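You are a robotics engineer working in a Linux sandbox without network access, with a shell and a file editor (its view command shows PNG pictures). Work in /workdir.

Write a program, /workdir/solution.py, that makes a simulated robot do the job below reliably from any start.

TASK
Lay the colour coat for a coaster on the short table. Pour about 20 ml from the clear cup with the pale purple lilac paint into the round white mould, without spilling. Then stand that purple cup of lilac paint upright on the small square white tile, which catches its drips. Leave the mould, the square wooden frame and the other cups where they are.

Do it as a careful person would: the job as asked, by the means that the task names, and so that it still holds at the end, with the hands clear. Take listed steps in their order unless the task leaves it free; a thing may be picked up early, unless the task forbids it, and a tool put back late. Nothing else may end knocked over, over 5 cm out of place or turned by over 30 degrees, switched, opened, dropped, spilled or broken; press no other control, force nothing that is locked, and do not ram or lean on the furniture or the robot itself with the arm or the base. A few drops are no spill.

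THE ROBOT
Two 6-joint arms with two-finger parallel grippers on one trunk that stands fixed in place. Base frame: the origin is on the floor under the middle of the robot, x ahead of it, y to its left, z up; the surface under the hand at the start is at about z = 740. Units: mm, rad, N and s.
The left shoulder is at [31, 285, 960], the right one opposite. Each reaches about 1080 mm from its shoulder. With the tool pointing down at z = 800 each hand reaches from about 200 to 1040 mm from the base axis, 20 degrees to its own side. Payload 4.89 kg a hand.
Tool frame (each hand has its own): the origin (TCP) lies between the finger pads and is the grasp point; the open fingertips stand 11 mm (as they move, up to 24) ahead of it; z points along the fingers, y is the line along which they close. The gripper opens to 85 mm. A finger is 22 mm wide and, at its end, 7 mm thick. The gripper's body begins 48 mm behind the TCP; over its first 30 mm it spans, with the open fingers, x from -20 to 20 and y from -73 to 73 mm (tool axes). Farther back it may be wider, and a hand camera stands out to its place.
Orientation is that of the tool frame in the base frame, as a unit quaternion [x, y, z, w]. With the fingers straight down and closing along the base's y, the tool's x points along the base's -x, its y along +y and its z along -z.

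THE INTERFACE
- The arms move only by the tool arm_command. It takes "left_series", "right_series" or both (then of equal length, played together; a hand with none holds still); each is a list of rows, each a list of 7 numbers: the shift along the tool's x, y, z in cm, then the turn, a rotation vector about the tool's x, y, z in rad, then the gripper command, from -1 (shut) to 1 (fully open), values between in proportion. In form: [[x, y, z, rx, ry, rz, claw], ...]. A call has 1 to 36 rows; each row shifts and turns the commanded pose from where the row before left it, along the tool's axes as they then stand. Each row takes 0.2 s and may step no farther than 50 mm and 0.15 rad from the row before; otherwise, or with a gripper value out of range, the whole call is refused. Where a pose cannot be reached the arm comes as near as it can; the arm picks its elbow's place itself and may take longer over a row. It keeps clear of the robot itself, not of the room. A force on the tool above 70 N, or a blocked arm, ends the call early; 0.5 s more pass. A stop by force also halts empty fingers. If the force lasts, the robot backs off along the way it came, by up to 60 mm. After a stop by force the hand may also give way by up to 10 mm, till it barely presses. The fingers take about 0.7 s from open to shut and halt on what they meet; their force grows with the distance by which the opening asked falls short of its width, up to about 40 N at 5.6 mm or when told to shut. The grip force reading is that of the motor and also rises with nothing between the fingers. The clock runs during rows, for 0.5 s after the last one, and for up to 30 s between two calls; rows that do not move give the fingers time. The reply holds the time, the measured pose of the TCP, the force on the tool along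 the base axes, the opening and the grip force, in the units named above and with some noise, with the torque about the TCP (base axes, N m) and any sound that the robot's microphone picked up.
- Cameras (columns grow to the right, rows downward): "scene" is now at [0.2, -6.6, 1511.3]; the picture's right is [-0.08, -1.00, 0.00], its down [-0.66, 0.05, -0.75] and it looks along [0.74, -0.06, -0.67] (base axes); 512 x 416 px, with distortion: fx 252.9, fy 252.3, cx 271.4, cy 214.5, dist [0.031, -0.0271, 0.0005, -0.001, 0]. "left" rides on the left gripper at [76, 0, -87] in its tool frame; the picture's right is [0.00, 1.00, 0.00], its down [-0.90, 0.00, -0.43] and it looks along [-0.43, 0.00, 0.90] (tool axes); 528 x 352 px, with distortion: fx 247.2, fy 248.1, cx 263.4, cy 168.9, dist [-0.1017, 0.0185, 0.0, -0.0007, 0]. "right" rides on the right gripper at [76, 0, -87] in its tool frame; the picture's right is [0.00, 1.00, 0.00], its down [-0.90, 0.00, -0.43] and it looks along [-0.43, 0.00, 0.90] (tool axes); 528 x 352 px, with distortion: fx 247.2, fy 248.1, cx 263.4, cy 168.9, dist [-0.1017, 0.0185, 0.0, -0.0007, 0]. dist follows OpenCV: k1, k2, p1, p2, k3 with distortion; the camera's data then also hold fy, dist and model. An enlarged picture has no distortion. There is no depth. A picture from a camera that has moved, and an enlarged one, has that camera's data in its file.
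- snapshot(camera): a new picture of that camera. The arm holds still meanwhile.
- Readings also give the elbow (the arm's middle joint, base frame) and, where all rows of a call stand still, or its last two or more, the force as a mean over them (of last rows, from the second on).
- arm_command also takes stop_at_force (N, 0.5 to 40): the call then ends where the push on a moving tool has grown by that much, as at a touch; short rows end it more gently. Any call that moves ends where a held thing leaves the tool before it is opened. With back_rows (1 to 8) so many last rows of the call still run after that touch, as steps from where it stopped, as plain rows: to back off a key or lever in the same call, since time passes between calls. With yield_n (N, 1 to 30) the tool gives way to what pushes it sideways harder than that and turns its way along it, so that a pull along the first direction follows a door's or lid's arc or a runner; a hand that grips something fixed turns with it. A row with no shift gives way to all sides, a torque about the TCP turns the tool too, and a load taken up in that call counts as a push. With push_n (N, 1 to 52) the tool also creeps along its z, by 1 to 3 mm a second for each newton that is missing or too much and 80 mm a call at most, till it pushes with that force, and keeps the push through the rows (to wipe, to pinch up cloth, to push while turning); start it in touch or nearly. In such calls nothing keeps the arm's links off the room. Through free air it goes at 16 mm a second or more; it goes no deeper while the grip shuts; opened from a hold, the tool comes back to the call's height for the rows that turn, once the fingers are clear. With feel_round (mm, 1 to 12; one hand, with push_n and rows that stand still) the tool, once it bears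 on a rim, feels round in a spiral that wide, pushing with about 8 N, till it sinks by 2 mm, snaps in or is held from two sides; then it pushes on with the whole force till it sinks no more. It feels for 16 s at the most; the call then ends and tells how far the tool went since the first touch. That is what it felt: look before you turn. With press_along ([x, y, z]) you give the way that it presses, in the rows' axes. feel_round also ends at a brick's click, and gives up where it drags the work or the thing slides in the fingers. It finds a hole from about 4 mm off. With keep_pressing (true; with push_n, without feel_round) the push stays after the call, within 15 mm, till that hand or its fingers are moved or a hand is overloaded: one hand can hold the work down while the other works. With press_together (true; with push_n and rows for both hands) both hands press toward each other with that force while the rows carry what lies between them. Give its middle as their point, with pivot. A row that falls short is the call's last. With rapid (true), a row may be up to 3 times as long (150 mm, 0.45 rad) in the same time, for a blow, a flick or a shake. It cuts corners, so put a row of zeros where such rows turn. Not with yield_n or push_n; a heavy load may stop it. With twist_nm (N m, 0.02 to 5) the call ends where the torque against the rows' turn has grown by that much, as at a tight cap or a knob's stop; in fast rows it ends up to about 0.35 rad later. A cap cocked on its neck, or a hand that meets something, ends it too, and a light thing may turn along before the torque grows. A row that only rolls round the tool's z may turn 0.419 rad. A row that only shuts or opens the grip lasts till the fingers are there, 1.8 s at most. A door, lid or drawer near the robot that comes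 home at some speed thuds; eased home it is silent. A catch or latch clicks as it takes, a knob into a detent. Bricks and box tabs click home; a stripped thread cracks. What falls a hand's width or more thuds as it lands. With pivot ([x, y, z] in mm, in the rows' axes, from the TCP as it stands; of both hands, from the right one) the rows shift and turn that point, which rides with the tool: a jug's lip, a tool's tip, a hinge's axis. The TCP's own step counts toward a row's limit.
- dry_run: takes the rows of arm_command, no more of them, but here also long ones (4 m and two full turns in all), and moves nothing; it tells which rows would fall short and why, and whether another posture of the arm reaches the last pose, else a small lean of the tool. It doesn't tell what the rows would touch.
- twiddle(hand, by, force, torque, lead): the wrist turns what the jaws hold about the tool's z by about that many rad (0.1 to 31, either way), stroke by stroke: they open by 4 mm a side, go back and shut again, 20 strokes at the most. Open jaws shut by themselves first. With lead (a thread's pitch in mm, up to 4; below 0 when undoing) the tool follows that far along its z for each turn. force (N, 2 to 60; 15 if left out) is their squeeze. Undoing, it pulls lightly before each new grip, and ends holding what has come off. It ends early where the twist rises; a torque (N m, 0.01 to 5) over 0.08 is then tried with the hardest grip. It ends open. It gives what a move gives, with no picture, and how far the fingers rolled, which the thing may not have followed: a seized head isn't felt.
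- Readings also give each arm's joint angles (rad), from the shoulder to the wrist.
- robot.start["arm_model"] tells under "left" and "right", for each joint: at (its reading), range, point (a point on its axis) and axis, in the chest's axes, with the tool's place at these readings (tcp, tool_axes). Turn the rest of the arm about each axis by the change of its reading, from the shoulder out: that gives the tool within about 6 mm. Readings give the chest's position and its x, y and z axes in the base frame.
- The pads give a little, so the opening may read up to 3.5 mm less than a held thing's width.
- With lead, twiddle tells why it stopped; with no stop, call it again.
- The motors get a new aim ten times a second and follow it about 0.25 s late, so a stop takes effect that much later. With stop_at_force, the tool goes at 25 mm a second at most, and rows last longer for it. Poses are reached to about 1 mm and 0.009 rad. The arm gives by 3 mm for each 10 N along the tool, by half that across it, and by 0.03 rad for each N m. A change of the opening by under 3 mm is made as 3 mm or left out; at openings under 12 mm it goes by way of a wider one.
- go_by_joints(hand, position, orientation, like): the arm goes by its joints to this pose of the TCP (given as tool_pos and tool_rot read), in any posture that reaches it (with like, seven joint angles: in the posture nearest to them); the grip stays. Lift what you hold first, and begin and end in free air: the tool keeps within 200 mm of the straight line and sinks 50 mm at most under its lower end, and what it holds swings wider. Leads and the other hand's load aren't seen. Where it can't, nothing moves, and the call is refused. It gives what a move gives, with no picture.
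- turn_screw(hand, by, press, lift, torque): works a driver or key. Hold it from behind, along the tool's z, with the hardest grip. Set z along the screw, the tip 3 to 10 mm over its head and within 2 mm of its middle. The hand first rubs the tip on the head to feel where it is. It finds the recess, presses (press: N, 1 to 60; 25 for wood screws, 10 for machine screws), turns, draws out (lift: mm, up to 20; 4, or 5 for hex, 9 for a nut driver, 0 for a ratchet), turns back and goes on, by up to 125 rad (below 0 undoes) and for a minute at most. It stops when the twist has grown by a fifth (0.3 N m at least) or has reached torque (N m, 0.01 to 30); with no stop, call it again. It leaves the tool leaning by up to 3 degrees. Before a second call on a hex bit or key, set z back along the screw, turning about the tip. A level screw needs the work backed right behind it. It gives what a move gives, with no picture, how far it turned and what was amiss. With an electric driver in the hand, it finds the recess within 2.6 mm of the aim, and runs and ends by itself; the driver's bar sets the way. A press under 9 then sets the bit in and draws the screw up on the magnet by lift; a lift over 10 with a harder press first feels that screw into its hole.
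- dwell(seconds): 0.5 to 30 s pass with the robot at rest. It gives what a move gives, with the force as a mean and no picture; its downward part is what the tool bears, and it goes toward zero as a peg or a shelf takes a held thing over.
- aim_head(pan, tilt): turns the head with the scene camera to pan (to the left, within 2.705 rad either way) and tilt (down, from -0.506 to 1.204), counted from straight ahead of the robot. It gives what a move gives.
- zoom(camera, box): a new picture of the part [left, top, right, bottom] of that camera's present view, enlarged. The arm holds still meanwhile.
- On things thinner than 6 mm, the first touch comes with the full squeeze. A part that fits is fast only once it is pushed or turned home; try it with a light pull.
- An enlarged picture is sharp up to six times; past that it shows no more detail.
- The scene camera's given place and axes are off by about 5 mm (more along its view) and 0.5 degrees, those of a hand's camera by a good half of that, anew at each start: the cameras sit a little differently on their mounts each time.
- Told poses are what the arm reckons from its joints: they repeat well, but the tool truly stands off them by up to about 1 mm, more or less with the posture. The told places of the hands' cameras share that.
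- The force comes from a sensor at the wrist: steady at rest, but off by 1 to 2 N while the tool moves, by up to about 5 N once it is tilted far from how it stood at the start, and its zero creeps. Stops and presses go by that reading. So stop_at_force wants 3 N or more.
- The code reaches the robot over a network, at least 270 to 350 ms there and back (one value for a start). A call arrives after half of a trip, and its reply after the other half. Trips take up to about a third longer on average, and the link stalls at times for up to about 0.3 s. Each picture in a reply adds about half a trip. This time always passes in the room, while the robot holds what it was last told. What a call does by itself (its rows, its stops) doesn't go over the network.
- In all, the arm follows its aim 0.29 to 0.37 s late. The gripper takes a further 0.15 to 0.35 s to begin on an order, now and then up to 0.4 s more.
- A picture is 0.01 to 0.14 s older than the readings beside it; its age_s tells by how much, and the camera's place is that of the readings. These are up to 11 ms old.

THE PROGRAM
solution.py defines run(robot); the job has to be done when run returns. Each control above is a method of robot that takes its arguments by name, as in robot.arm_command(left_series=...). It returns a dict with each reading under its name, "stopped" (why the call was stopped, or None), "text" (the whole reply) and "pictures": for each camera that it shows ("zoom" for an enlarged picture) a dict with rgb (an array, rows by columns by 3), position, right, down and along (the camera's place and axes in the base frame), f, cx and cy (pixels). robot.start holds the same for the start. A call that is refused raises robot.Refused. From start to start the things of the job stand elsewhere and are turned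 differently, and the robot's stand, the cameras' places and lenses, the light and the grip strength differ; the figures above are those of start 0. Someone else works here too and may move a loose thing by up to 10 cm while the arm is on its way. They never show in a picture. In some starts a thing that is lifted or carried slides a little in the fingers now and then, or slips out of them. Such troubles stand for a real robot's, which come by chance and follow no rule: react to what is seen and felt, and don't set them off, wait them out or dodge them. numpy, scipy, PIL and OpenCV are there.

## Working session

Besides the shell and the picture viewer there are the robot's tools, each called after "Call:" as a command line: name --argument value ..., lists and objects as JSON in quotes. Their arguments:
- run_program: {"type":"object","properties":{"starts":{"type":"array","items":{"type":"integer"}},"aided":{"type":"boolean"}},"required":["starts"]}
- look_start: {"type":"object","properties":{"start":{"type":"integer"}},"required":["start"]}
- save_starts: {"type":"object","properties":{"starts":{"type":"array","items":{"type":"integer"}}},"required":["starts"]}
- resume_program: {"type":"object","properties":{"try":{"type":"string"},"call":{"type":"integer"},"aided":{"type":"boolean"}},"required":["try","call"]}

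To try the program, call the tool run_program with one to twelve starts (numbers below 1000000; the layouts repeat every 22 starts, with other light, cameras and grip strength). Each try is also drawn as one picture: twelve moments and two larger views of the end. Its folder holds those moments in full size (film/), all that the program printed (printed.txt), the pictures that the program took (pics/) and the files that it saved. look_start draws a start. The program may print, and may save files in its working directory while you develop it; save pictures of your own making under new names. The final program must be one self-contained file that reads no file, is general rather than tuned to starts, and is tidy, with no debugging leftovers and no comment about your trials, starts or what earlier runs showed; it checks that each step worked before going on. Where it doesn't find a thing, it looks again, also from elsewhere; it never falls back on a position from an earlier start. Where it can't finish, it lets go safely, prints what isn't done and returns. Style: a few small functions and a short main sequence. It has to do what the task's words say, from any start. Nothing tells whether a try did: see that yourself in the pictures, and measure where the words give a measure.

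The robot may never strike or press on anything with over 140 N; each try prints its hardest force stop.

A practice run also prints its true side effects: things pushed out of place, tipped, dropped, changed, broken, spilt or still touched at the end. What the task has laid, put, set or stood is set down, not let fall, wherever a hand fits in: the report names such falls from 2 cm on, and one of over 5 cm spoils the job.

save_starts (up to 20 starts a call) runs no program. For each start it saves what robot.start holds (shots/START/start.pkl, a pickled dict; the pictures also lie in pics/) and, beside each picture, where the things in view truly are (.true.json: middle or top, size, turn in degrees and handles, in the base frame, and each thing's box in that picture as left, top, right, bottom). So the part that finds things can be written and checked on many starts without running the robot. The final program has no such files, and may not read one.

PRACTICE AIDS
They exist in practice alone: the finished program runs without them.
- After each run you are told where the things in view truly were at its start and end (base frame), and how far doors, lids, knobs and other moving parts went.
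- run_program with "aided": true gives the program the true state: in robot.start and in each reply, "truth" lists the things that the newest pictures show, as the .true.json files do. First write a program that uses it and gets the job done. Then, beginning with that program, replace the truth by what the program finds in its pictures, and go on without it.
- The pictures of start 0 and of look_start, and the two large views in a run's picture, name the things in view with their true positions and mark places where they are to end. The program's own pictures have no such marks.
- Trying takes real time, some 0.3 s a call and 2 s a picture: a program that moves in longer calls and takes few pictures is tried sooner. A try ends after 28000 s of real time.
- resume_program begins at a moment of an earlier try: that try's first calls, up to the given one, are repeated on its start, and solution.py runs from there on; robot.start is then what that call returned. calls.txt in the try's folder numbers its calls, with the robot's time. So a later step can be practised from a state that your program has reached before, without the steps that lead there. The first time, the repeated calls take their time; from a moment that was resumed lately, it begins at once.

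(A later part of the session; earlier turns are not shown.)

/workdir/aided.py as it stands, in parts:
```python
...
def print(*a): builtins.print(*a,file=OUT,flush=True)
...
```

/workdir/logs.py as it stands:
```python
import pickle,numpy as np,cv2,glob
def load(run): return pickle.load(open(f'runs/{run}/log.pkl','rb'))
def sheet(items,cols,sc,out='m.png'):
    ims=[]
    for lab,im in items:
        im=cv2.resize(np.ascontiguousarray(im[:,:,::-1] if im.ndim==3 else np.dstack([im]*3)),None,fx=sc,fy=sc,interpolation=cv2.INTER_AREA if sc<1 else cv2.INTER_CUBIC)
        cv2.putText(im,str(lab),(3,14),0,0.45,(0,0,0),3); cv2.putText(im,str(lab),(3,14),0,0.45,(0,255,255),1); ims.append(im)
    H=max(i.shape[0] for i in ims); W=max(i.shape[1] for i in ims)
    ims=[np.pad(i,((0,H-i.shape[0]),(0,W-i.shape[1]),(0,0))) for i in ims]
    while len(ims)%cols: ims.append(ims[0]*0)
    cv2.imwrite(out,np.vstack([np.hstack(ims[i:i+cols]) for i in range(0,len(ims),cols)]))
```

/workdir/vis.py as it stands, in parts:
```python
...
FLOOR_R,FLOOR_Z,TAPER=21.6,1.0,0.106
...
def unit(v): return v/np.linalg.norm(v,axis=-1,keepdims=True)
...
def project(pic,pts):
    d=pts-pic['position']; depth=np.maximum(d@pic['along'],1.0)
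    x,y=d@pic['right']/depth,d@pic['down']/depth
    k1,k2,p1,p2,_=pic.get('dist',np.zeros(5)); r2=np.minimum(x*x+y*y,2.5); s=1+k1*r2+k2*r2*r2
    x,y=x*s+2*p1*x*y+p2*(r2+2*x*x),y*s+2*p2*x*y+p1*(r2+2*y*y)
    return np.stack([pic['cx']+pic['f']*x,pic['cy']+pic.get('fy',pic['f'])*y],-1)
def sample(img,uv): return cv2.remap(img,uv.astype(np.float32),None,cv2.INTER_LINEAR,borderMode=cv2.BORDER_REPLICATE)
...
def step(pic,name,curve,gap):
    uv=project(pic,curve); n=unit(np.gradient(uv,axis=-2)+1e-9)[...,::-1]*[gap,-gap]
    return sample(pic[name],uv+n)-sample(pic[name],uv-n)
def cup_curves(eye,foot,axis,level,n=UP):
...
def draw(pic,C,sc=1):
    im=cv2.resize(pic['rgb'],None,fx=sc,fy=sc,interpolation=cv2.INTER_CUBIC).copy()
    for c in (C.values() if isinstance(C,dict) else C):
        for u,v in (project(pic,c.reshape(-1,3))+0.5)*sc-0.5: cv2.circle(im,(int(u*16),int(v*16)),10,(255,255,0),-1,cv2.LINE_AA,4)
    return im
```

View /workdir/m.png

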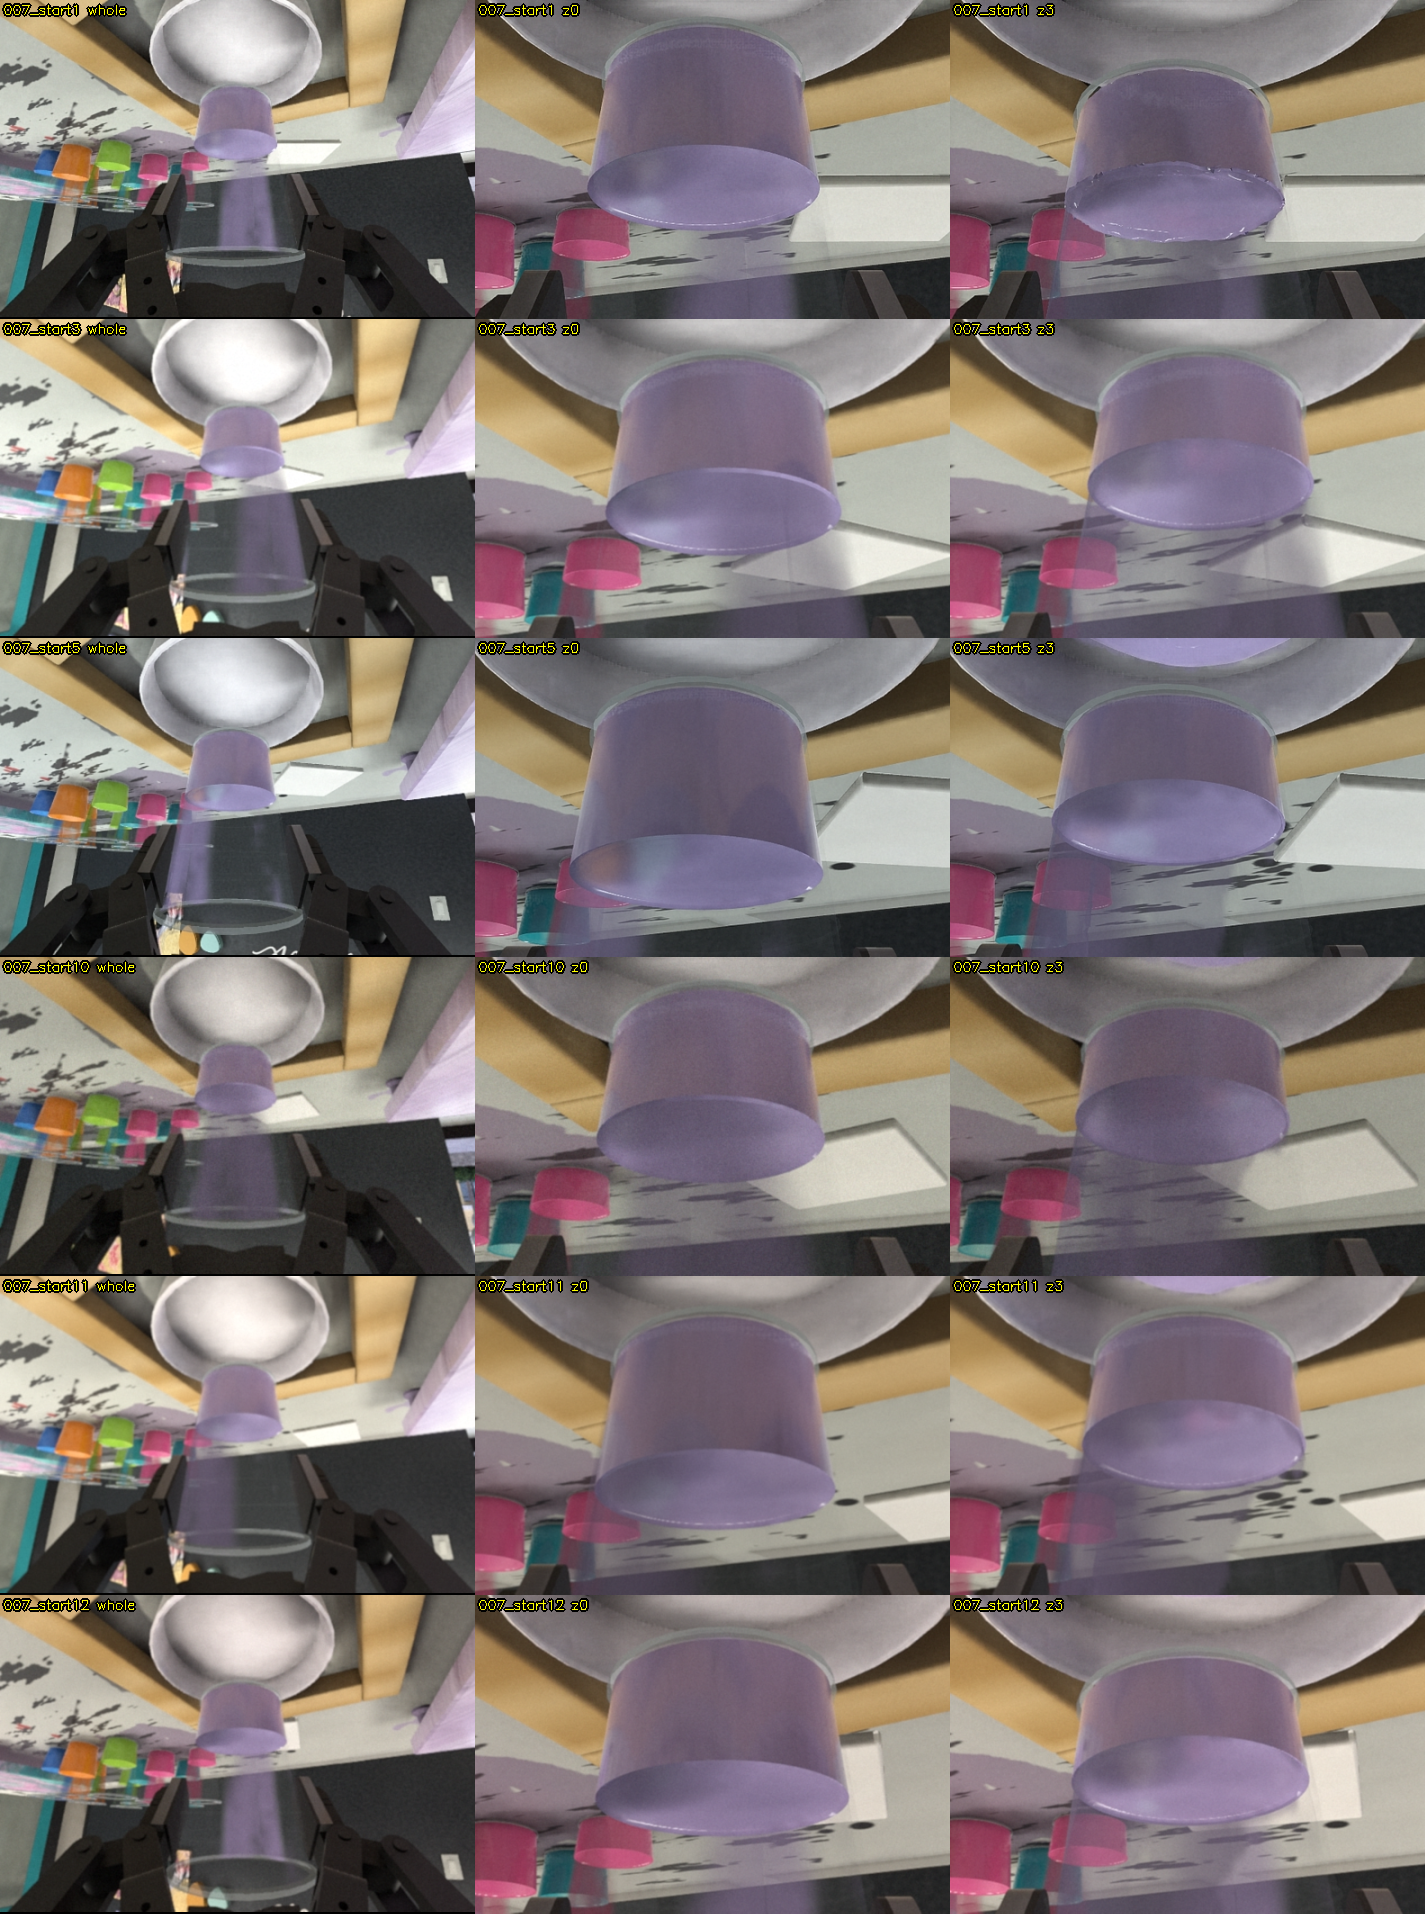

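```bash
cd /workdir && cat > v2.py <<'E'
from logs import *
it=[]
for run in ['007_start1','007_start3','007_start5','007_start10','007_start11','007_start12','005_start2','005_start9']:
    L={e['tag']:e for e in load(run)}
    it+=[(run+' '+t,L[t]['pic']['rgb'][:180,100:400]) for t in ('level1','level2','level3')]
    it+=[('end',cv2.resize(L['end_mould']['pic']['rgb'],None,fx=.43,fy=.43,interpolation=cv2.INTER_AREA))]
sheet(it,4,1.1)
E
python3 v2.py
```

```text
(no output)
```

View /workdir/m.png

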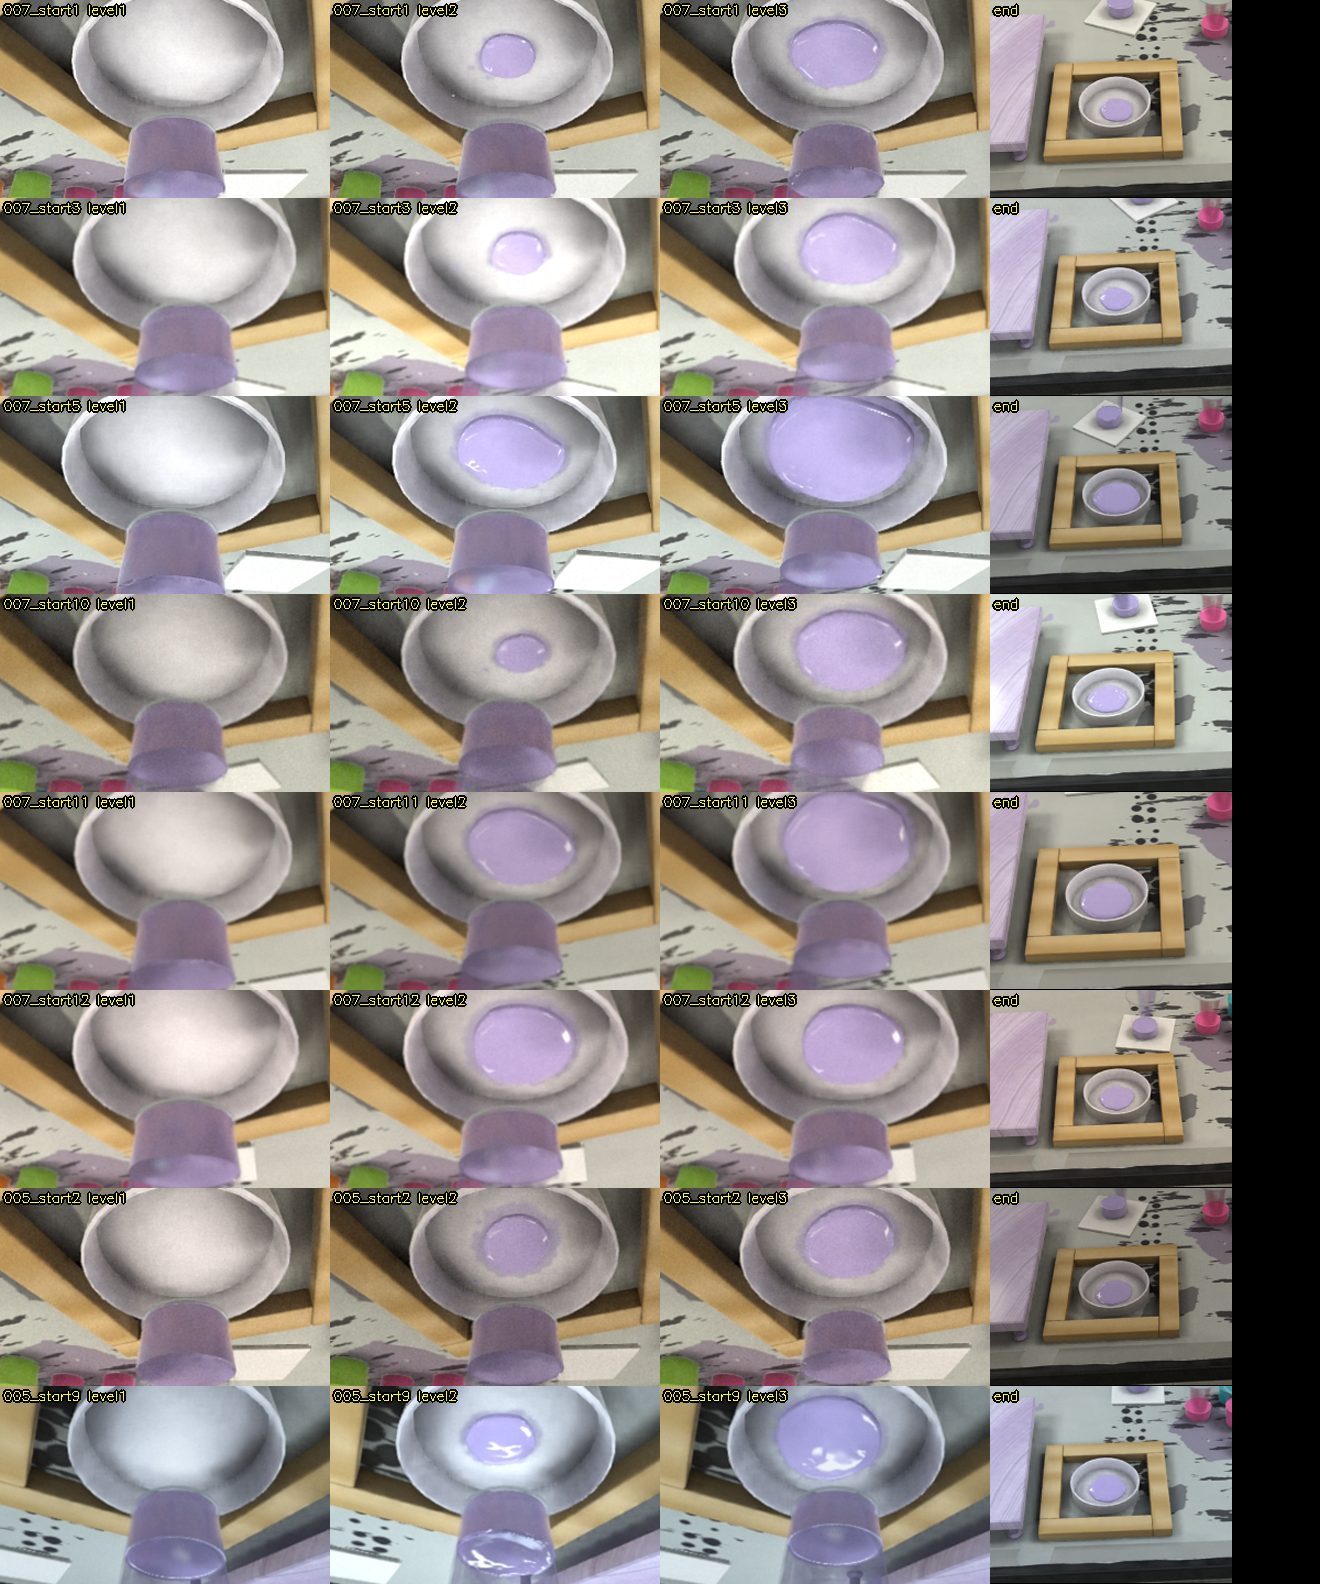

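```bash
cd /workdir && nproc && python3 - <<'E'
from logs import *
L={e['tag']:e for e in load('007_start12')}
for t in ('gripped','level0','level3'):
    print(t,L[t]['truth'][0],L[t]['pose'][0])
print({k:(v if k!='rgb' else 0) for k,v in L['level0']['pic'].items()})
print({k:(v if k!='rgb' else 0) for k,v in L['level0_z']['pic'].items()})
E
cat creep.sh; time python3 inhand.py 007_start1 007_start3 007_start12
```

```text
2
gripped {'name': 'paint cup', 'centre': [871.0, -146.0, 783.0], 'size': [66.0, 63.0, 85.0], 'yaw': 1.0, 'tilt': 0, 'foot_top_z': [740.0, 826.0]} [ 871.  -145.7  802.3]
level0 {'name': 'paint cup', 'centre': [818.0, 15.0, 837.0], 'size': [66.0, 63.0, 85.0], 'yaw': 8.0, 'tilt': 3, 'foot_top_z': [792.0, 883.0]} [819.8  14.5 855. ]
level3 {'name': 'paint cup', 'centre': [821.0, 13.0, 839.0], 'size': [66.0, 63.0, 85.0], 'yaw': 8.0, 'tilt': 2, 'foot_top_z': [795.0, 883.0]} [820.3  15.  853.4]
{'position': array([718.7,  69.2, 861.2]), 'right': array([ 0.4726,  0.8813, -0.0035]), 'down': array([ 0.2907, -0.1522,  0.9446]), 'along': array([ 0.832 , -0.4475, -0.328 ]), 'f': 247.2, 'cx': 263.4, 'cy': 168.9, 'fy': 248.1, 'dist': array([-0.1017,  0.0185,  0.    , -0.0007,  0.    ]), 'model': 'radial', 'age_s': 0.035, 'rgb': 0}
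{'position': array([718.6,  69.1, 861. ]), 'right': array([ 0.4724,  0.8814, -0.0035]), 'down': array([ 0.2906, -0.1521,  0.9447]), 'along': array([ 0.8321, -0.4474, -0.3279]), 'f': 683.3, 'cx': 261.9, 'cy': 242.4, 'age_s': 0.039, 'rgb': 0}
for d in "$@"; do echo == $d; grep -E "err" $d/out.txt | awk '{printf "%s/%s ", $(NF-1), $NF}' | sed 's/8[45]\.[0-9]\/0\.[0-9] //g'; echo; grep -o "'tilt': [0-9]*\|MOVED.*" $d/out.txt | tr -d "'" | tr '\n' ' '; echo; done
007_start1
  gripped  [ 6.2 -1.3 -4.1  0.2 -0.0] h 27.09 V 43.4 paint 0.55 rim 0.65 0.8s
  lifted   [ 6.9 -1.4 -3.6  0.4 -0.1] h 26.83 V 42.9 paint 0.35 rim 0.65 0.8s
  level0   [ 5.9 -1.4 -4.0  0.2  0.1] h 26.96 V 43.1 paint 0.53 rim 0.68 0.7s
  level1   [ 6.3 -3.4 -2.3 -6.7  0.1] h 28.43 V 45.9 paint 0.46 rim 0.36 0.8s
  level2   [ 8.6 -2.3  1.8 -2.0  0.6] h 25.44 V 40.3 paint 0.47 rim 0.50 0.8s
  level3   [ 9.5 -2.1  2.3 -2.6  0.9] h 21.17 V 32.6 paint 0.38 rim 0.51 0.8s
007_start3
  gripped  [ 1.8  2.4  0.9  0.7 -0.6] h 23.62 V 37.0 paint 0.53 rim 0.53 0.8s
  lifted   [ 1.8  1.7  0.6  0.6 -0.5] h 23.46 V 36.7 paint 0.57 rim 0.53 0.8s
  level0   [ 1.6  1.8  0.6  0.6 -0.2] h 23.43 V 36.6 paint 0.49 rim 0.57 0.8s
  level1   [ 2.0  1.9  0.7  0.3 -0.3] h 23.52 V 36.8 paint 0.40 rim 0.56 0.7s
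  level2   [ 2.0  1.8  0.3  0.3 -0.5] h 21.77 V 33.7 paint 0.40 rim 0.53 0.7s
  level3   [ 2.9  4.7 -3.1 -5.7  2.5] h 19.84 V 30.3 paint 0.46 rim 0.25 0.7s
007_start12
  gripped  [-1.9  2.0  2.4  0.0 -0.6] h 23.42 V 36.6 paint 0.38 rim 0.56 0.8s
  lifted   [13.9  6.3  6.7 -1.0  2.4] h 9.88 V 13.6 paint 0.15 rim 0.38 0.8s
  level0   [-2.3  2.0  4.5  3.6 -0.1] h 22.51 V 35.0 paint 0.33 rim 0.46 0.7s
  level1   [-1.0  1.5  6.0  5.0 -0.4] h 23.91 V 37.5 paint 0.31 rim 0.45 0.7s
  level2   [0.3 1.1 7.6 2.0 1.0] h 17.10 V 25.5 paint 0.42 rim 0.41 0.7s
  level3   [-0.2  1.6  7.9  1.8  1.3] h 17.01 V 25.4 paint 0.40 rim 0.42 0.7s
real	0m14.094s
user	0m14.078s
sys	0m0.172s
```

```bash
cd /workdir && cat > v3.py <<'E'
from logs import *
it=[]
for run,t in [('007_start1','level1'),('007_start3','level3'),('007_start12','level0'),('007_start10','level3'),('005_start9','level3')]:
    L={e['tag']:e for e in load(run)}
    rgb=L[t+'_z']['pic']['rgb']
    l=np.log(cv2.GaussianBlur(rgb.astype(np.float32),(0,0),1.0)+25)
    r,g,b=np.moveaxis(l,-1,0)
    f=lambda a,lo,hi:(np.clip((a-lo)/(hi-lo),0,1)*255).astype(np.uint8)
    it+=[(run,rgb),('b-g',f(b-g,-.1,.45)),('r+b-2g',f((r+b)/2-g,-.05,.3))]
sheet(it,3,0.85)
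E
python3 v3.py
```

```text
(no output)
```

View /workdir/m.png

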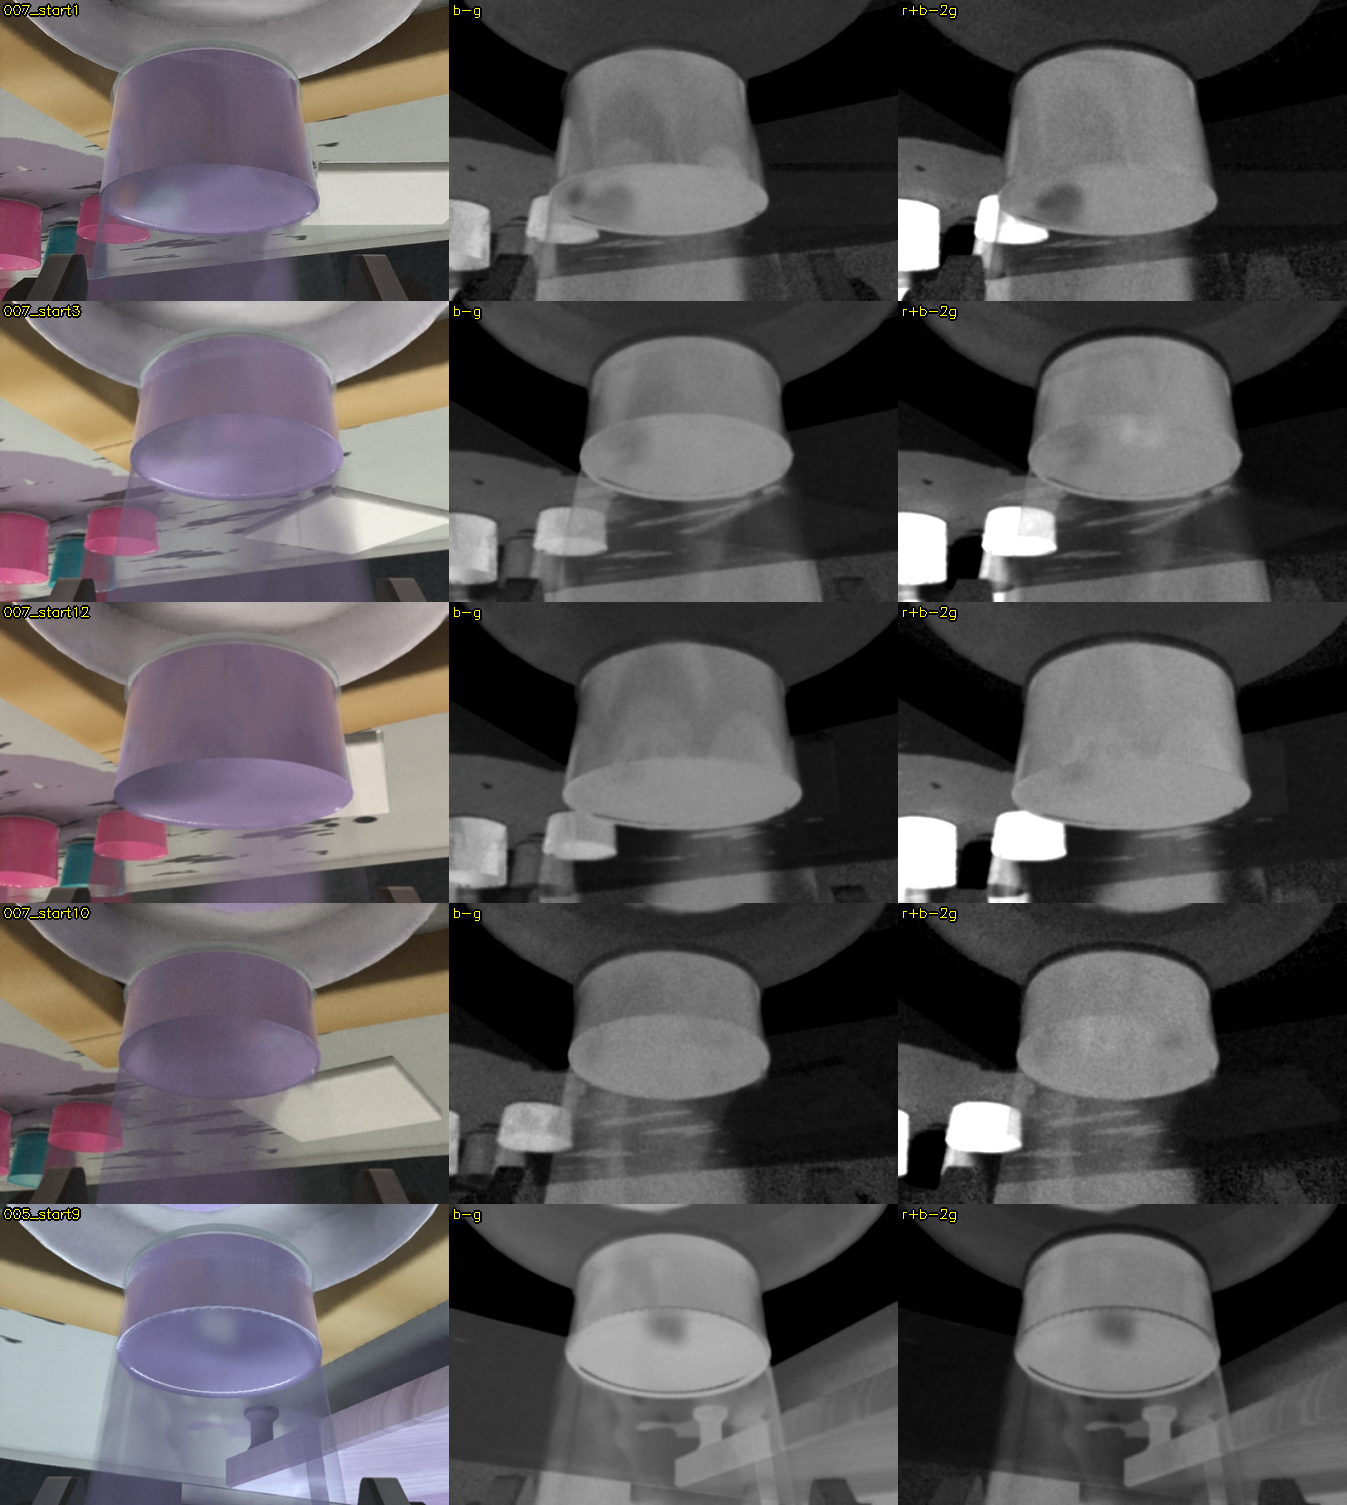

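```bash
cd /workdir && cat > inhand2.py <<'E'
from vis import *; from logs import *; import sys,time
np.set_printoptions(precision=1,suppress=True,linewidth=200,floatmode='fixed')
def vol(h): return np.pi/3/TAPER*((FLOOR_R+TAPER*(h-FLOOR_Z))**3-FLOOR_R**3)/1000
R45=np.array([[-.7071,0,.7071],[0,1,0],[-.7071,0,-.7071]])
def prepare(pic,blur=1.0):
    l=np.log(cv2.GaussianBlur(pic['rgb'].astype(np.float32),(0,0),blur)+25)
    r,g,b=np.moveaxis(l,-1,0); v=(r+b)/2-g
    return dict(pic,light=l.mean(-1),violet=np.maximum(v,np.median(v[np.abs(v)<0.06])-0.02),blue=b-g)
def paint_score(q,C,gap):
    v=[np.tanh(step(q,'violet',C[k],gap)/0.1) for k in ('base','s1','far','s2')]
    v.append(np.tanh((step(q,'blue',C['near'],gap)+0.3*step(q,'light',C['near'],gap))/0.1))
    return np.concatenate(v,-1).mean(-1)
def rim_score(q,C,gap):
    up=np.tanh(step(q,'light',C['rimtop'],gap).clip(0)/.3); lo=np.tanh(step(q,'light',C['rimlow'],gap).clip(0)/.3)
    far=np.tanh(-step(q,'light',C['rimfar'],gap).clip(None,0)/.3)
    return (up+lo+far).mean(-1)/3
def fit(e,whole,close,seed=0):
    p,R=e['pose']; B=R@R45.T
    whole,close=prepare(whole,0.7),prepare(close)
    def curves(x):
        axis=unit(np.c_[x[3]/57.3,x[4]/57.3,1+0*x[4]])@B.T
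        foot=p+x[:3].T@B.T-62*axis
        return cup_curves(close['position'],foot,axis,x[5])
    def cost(x,gap):
        C=curves(x); return -(paint_score(close,C,gap)*0.6+0.4*rim_score(whole,C,gap*.6))
    kw=dict(vectorized=True,updating='deferred',tol=0,polish=False,seed=seed,recombination=0.95,mutation=(0.4,0.9))
    r=differential_evolution(cost,[(-12,14),(-5,5),(-8,14),(-12,12),(-4,4),(8,36)],args=(5,),popsize=30,maxiter=130,strategy='rand1bin',**kw)
    r=differential_evolution(cost,[(v-w,v+w) for v,w in zip(r.x,[3,1.5,3,3,2,2])],args=(2,),popsize=20,maxiter=90,strategy='randtobest1bin',**kw)
    C=curves(r.x[:,None])
    return r.x,paint_score(close,C,2)[0],rim_score(whole,C,1.2)[0],[draw(q,C) for q in (whole,close)]
if __name__=='__main__':
  it=[]
  for run in sys.argv[1:]:
    L={e['tag']:e for e in load(run)}; print(run)
    for t in ('gripped','level0','level1','level2','level3'):
        t0=time.time(); x,s,sl,ims=fit(L[t],L[t]['pic'],L[t+'_z']['pic'])
        print(f'  {t:8s}',x[:5],f'h {x[5]:.2f} V {vol(x[5]):.1f} paint {s:.2f} rim {sl:.2f} {time.time()-t0:.1f}s',L[t]['truth'][0]['tilt'])
        if t=='level3': it+=[(run,i) for i in ims]
  sheet(it,4,0.8)
E
time python3 inhand2.py 007_start1 007_start3 007_start5 007_start10 007_start11 007_start12 005_start2 005_start9
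```

```text
007_start1
  gripped  [ 6.1 -1.4 -4.1  0.3 -0.0] h 27.12 V 43.4 paint 0.54 rim 0.69 1.3s 0
  level0   [ 5.9 -1.4 -4.0  0.3  0.0] h 26.97 V 43.1 paint 0.57 rim 0.70 1.2s 0
  level1   [ 7.4 -2.6 -0.0 -0.5  1.4] h 27.13 V 43.4 paint 0.48 rim 0.60 1.2s 2
  level2   [ 8.5 -2.3  1.8 -2.0  0.5] h 25.51 V 40.4 paint 0.48 rim 0.52 1.2s 3
  level3   [ 9.5 -2.0  2.3 -2.6  0.7] h 21.10 V 32.5 paint 0.45 rim 0.53 1.3s 4
007_start3
  gripped  [ 1.7  2.4  0.9  0.7 -0.5] h 23.65 V 37.0 paint 0.53 rim 0.56 1.2s 0
  level0   [ 1.6  1.9  0.6  0.6 -0.3] h 23.46 V 36.7 paint 0.53 rim 0.59 1.2s 0
  level1   [ 2.1  1.9  0.6  0.4 -0.4] h 23.53 V 36.8 paint 0.45 rim 0.58 1.2s 1
  level2   [ 2.0  1.9  0.3  0.4 -0.5] h 21.79 V 33.7 paint 0.46 rim 0.56 1.2s 0
  level3   [ 2.1  2.0  0.7 -0.1 -0.6] h 18.34 V 27.6 paint 0.49 rim 0.54 1.2s 1
007_start5
  gripped  [-0.0 -3.8  4.0  0.9 -0.8] h 30.01 V 48.9 paint 0.59 rim 0.55 1.2s 0
  level0   [-0.6 -3.9  3.8  0.6 -0.5] h 30.03 V 48.9 paint 0.48 rim 0.60 1.2s 0
  level1   [ 0.6 -4.5  4.2 -1.1 -0.8] h 29.57 V 48.0 paint 0.49 rim 0.59 1.2s 1
  level2   [ 0.8 -3.7  5.3  0.9 -0.1] h 24.50 V 38.6 paint 0.49 rim 0.61 1.2s 1
  level3   [ 1.2 -3.5  5.1  0.7 -0.1] h 18.44 V 27.8 paint 0.58 rim 0.60 1.2s 1
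007_start10
  gripped  [ 4.8 -0.5 -2.6  0.2 -0.1] h 24.26 V 38.1 paint 0.52 rim 0.55 1.2s 0
  level0   [ 4.7 -1.1 -2.7  0.0 -0.5] h 24.07 V 37.8 paint 0.58 rim 0.61 1.2s 0
  level1   [ 5.4 -1.0 -2.8 -0.1 -0.6] h 24.07 V 37.8 paint 0.50 rim 0.61 1.2s 0
  level2   [ 5.1 -1.2 -2.6 -0.4 -0.7] h 22.58 V 35.1 paint 0.49 rim 0.60 1.2s 0
  level3   [ 9.7 -1.4 -1.2  2.5 -0.2] h 16.75 V 24.9 paint 0.57 rim 0.62 1.2s 3
007_start11
  gripped  [ 2.6  0.5 -0.5  0.6  0.0] h 28.87 V 46.7 paint 0.57 rim 0.56 1.2s 0
  level0   [ 3.0 -0.2 -0.5  0.7 -0.3] h 28.69 V 46.3 paint 0.52 rim 0.59 1.2s 0
  level1   [ 3.9  0.4 -0.5  0.6 -0.4] h 28.34 V 45.7 paint 0.45 rim 0.58 1.2s 0
  level2   [ 3.5  0.3 -0.3  0.5 -0.4] h 22.40 V 34.8 paint 0.53 rim 0.58 1.2s 0
  level3   [ 3.8  0.5 -0.5  0.3 -0.4] h 19.20 V 29.1 paint 0.57 rim 0.58 1.2s 0
007_start12
  gripped  [-2.1  2.0  2.3  0.1 -0.7] h 23.63 V 37.0 paint 0.53 rim 0.59 1.2s 0
  level0   [-2.3  2.1  4.5  3.6 -0.2] h 24.32 V 38.2 paint 0.40 rim 0.48 1.2s 3
  level1   [-0.9  1.6  5.9  5.3 -0.5] h 24.10 V 37.9 paint 0.41 rim 0.47 1.3s 6
  level2   [-0.4  1.8  7.8  1.3  1.7] h 17.05 V 25.4 paint 0.55 rim 0.42 1.2s 3
  level3   [-0.0  1.3  7.8  2.0  0.8] h 17.09 V 25.5 paint 0.54 rim 0.44 1.2s 2
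005_start2
  gripped  [ 7.6  2.4 -4.1  0.7 -0.5] h 26.49 V 42.2 paint 0.48 rim 0.60 1.3s 0
  level0   [ 7.8  2.2 -0.4  1.0 -0.0] h 26.23 V 41.8 paint 0.54 rim 0.56 1.3s 1
  level1   [ 8.5  2.7 -0.4  1.1 -0.1] h 25.75 V 40.9 paint 0.49 rim 0.57 1.2s 1
  level2   [ 9.1  2.3  0.2 -0.8 -0.2] h 23.00 V 35.9 paint 0.48 rim 0.56 1.2s 1
  level3   [11.5  0.3 -1.4 -6.3 -2.6] h 20.95 V 32.2 paint 0.41 rim 0.42 1.2s 4
005_start9
  gripped  [ 2.4 -0.7 -1.1  0.5  1.3] h 25.15 V 39.8 paint 0.45 rim 0.53 1.3s 0
  level0   [ 4.0 -1.4 -1.7  2.1  1.4] h 25.14 V 39.7 paint 0.47 rim 0.40 1.3s 1
  level1   [ 4.2 -1.0 -1.9  2.1  1.4] h 24.29 V 38.2 paint 0.35 rim 0.38 1.3s 1
  level2   [ 3.1 -1.4 -1.1  0.5  1.0] h 21.78 V 33.7 paint 0.33 rim 0.38 1.3s 1
  level3   [ 3.9 -1.0 -1.5  1.3  1.4] h 18.34 V 27.6 paint 0.45 rim 0.42 1.3s 1
real	0m49.350s
user	0m49.370s
sys	0m0.152s
```

```bash
cd /workdir && cat > puddle.py <<'E'
from inhand2 import *
V={'007_start1':(43.2,40.4,32.5),'007_start3':(36.8,33.7,27.6),'007_start5':(48.9,38.6,27.8),'007_start10':(37.9,35.1,24.9),'007_start11':(46.5,34.8,29.1),'007_start12':(37.3,25.4,25.5),'005_start2':(42,35.9,32.2),'005_start9':(39.8,33.7,27.6)}
it=[]
for run,v in V.items():
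    L={e['tag']:e for e in load(run)}
    for k,t in enumerate(('level2','level3')):
        e=L[t]; M=[q for q in e['truth'] if 'mold' in q['name']][0]['centre']
        g=np.arange(-55,55.1,.5); X,Y=np.meshgrid(g,g); P=np.dstack([X+M[0],Y+M[1],X*0+747])
        q=prepare(e['pic']); uv=project(q,P); vi=sample(q['violet'],uv)
        rr=np.hypot(X,Y); lo=np.percentile(vi[rr<50],10); hi=np.percentile(vi[rr<30],85)
        m=(vi>lo+.62*(hi-lo))&(rr<48); lab,n=ndimage.label(m); m=ndimage.binary_fill_holes(lab==np.argmax(np.bincount(lab.ravel())[1:])+1)
        A=m.sum()*.25; dV=v[0]-v[k+1]
        print(run,t,f'dV {dV:.1f} area {A:.0f} r {np.sqrt(A/np.pi):.1f} t {dV*1000/A:.2f}  lo {lo:.2f} hi {hi:.2f}',X[m].mean().round(),Y[m].mean().round())
        im=sample(e['pic']['rgb'],uv).copy(); im[m&~ndimage.binary_erosion(m)]=(255,255,0); it.append((f'{dV:.1f}',im))
sheet(it,6,1)
E
python3 puddle.py
```

```text
007_start1 level2 dV 2.8 area 761 r 15.6 t 3.68  lo 0.00 hi 0.13 -3.0 -1.0
007_start1 level3 dV 10.7 area 1824 r 24.1 t 5.87  lo 0.01 hi 0.14 -4.0 -2.0
007_start3 level2 dV 3.1 area 770 r 15.7 t 4.02  lo 0.00 hi 0.10 -1.0 5.0
007_start3 level3 dV 9.2 area 2072 r 25.7 t 4.44  lo 0.00 hi 0.13 -0.0 5.0
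007_start5 level2 dV 10.3 area 2420 r 27.8 t 4.26  lo 0.00 hi 0.14 -1.0 1.0
007_start5 level3 dV 21.1 area 5278 r 41.0 t 4.00  lo 0.02 hi 0.14 -2.0 1.0
007_start10 level2 dV 2.8 area 646 r 14.3 t 4.33  lo -0.00 hi 0.13 2.0 7.0
007_start10 level3 dV 13.0 area 2804 r 29.9 t 4.64  lo 0.00 hi 0.14 3.0 5.0
007_start11 level2 dV 11.7 area 2478 r 28.1 t 4.72  lo 0.01 hi 0.14 1.0 6.0
007_start11 level3 dV 17.4 area 4148 r 36.3 t 4.19  lo 0.01 hi 0.14 -2.0 6.0
007_start12 level2 dV 11.9 area 2612 r 28.8 t 4.56  lo 0.02 hi 0.16 2.0 6.0
007_start12 level3 dV 11.8 area 2490 r 28.2 t 4.74  lo 0.02 hi 0.16 2.0 6.0
005_start2 level2 dV 6.1 area 1292 r 20.3 t 4.72  lo 0.01 hi 0.14 0.0 4.0
005_start2 level3 dV 9.8 area 2045 r 25.5 t 4.79  lo 0.01 hi 0.15 0.0 5.0
005_start9 level2 dV 6.1 area 1070 r 18.5 t 5.70  lo 0.00 hi 0.14 -0.0 -5.0
005_start9 level3 dV 12.2 area 2680 r 29.2 t 4.55  lo 0.01 hi 0.14 1.0 -5.0
```

View /workdir/m.png

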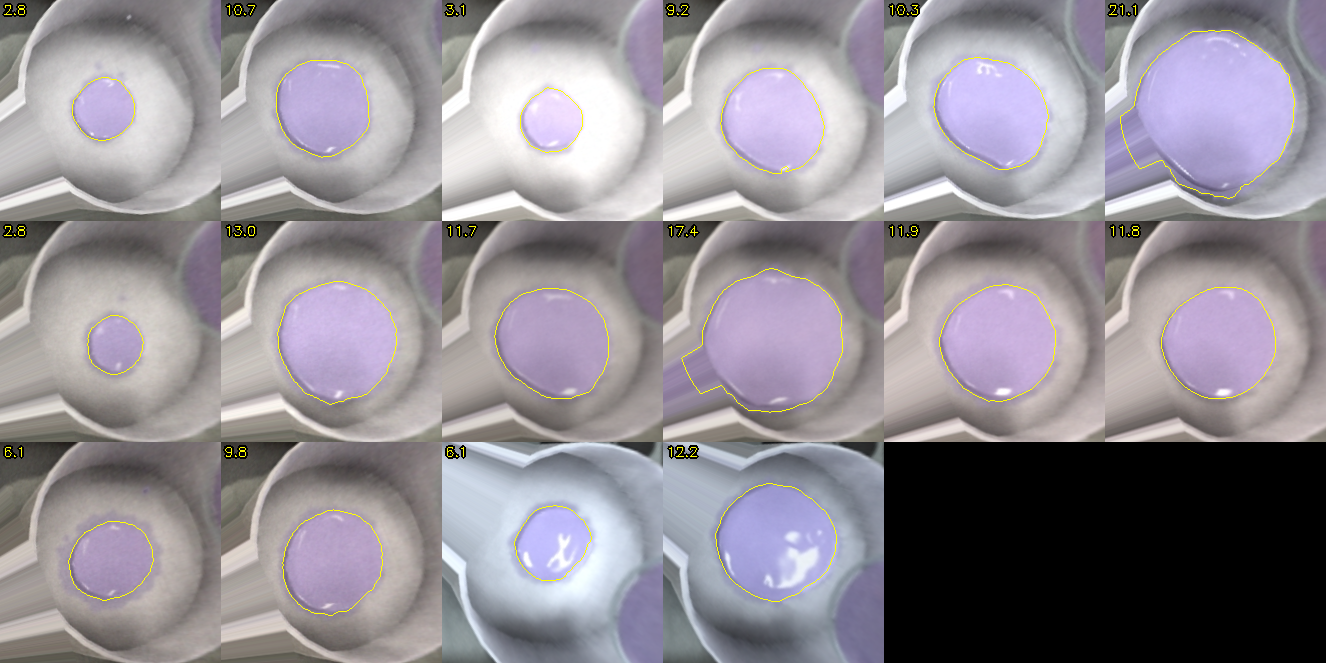

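```bash
cd /workdir && cat > v4.py <<'E'
from logs import *
it=[]
for run in ['007_start1','007_start10','005_start9','007_start12']:
    L={e['tag']:e for e in load(run)}
    it+=[(run+' '+t,L[t]['pic']['rgb']) for t in ('survey','pre140','mould','tile70')]
sheet(it,4,0.75)
E
python3 v4.py
```

```text
(no output)
```

View /workdir/m.png

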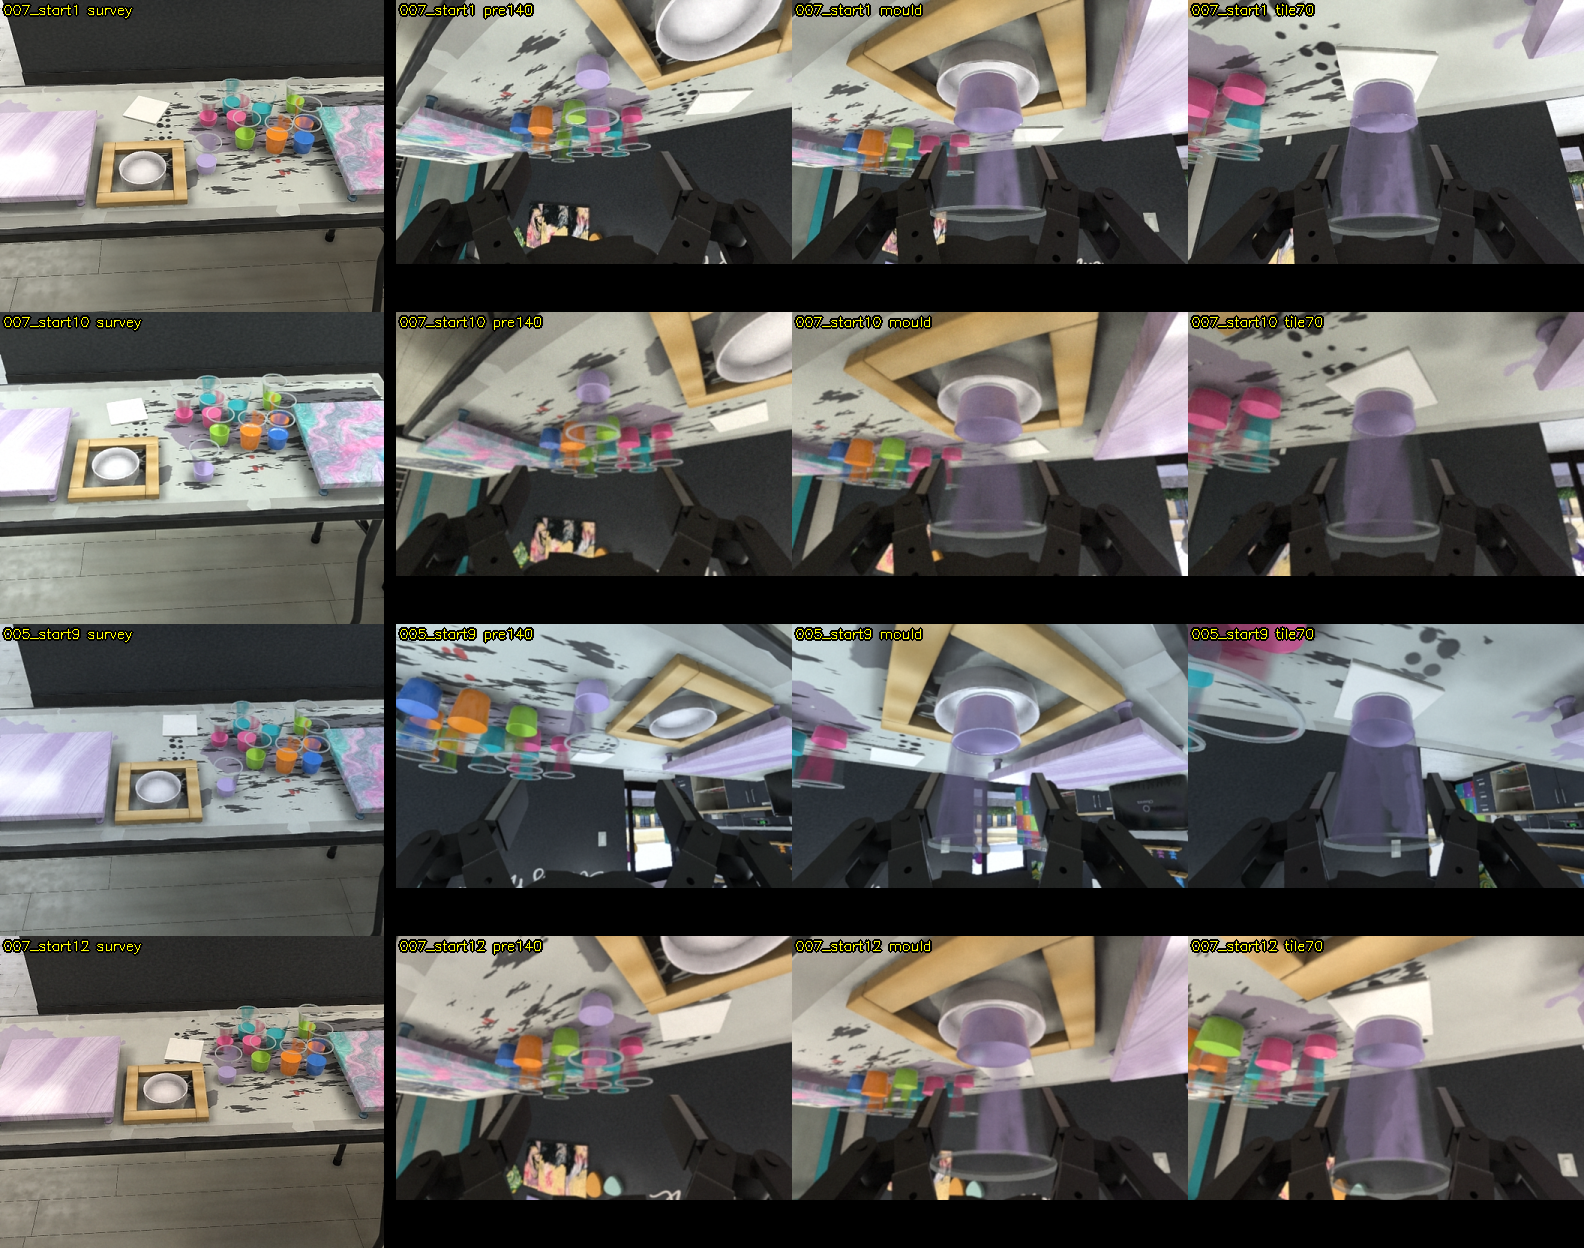

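```bash
cd /workdir && cat > v5.py <<'E'
from logs import *
it=[]
for run in ['007_start5','007_start11','005_start9']:
    L={e['tag']:e for e in load(run)}
    it+=[(run+' '+t,L[t]['pic']['rgb']) for t in ('tilt2','tilt3')]
    print(L['tilt3']['pic']['position'],L['tilt3']['pose'][0],[q for q in L['tilt3']['truth'] if 'mold' in q['name']])
sheet(it,2,1.2)
E
python3 v5.py; ls runs/007_start5 runs/007_start5/film
```

```text
[717.6 141.6 901.8] [783.2  90.6 821.4] [{'name': 'coaster mold', 'centre': [770.0, 65.0, 752.0], 'size': [110.0, 107.0, 24.0], 'yaw': -90.0, 'tilt': 0, 'foot_top_z': [740.0, 764.0]}]
[716.3 140.4 900.3] [782.6  90.3 820.4] [{'name': 'coaster mold', 'centre': [770.0, 65.0, 752.0], 'size': [110.0, 107.0, 24.0], 'yaw': -90.0, 'tilt': 0, 'foot_top_z': [740.0, 764.0]}]
[724.7 -65.  902.2] [785.9  -9.6 820.7] [{'name': 'coaster mold', 'centre': [770.0, 15.0, 752.0], 'size': [110.0, 107.0, 24.0], 'yaw': -90.0, 'tilt': 0, 'foot_top_z': [740.0, 764.0]}]
runs/007_start5:
calls.txt
film
film.png
log.pkl
out.txt
pics
printed.txt
solution.py

runs/007_start5/film:
00_0s.png
01_7s.png
02_19s.png
03_30s.png
04_42s.png
05_57s.png
06_74s.png
07_89s.png
08_107s.png
09_125s.png
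10_142s.png
11_150s.png
```

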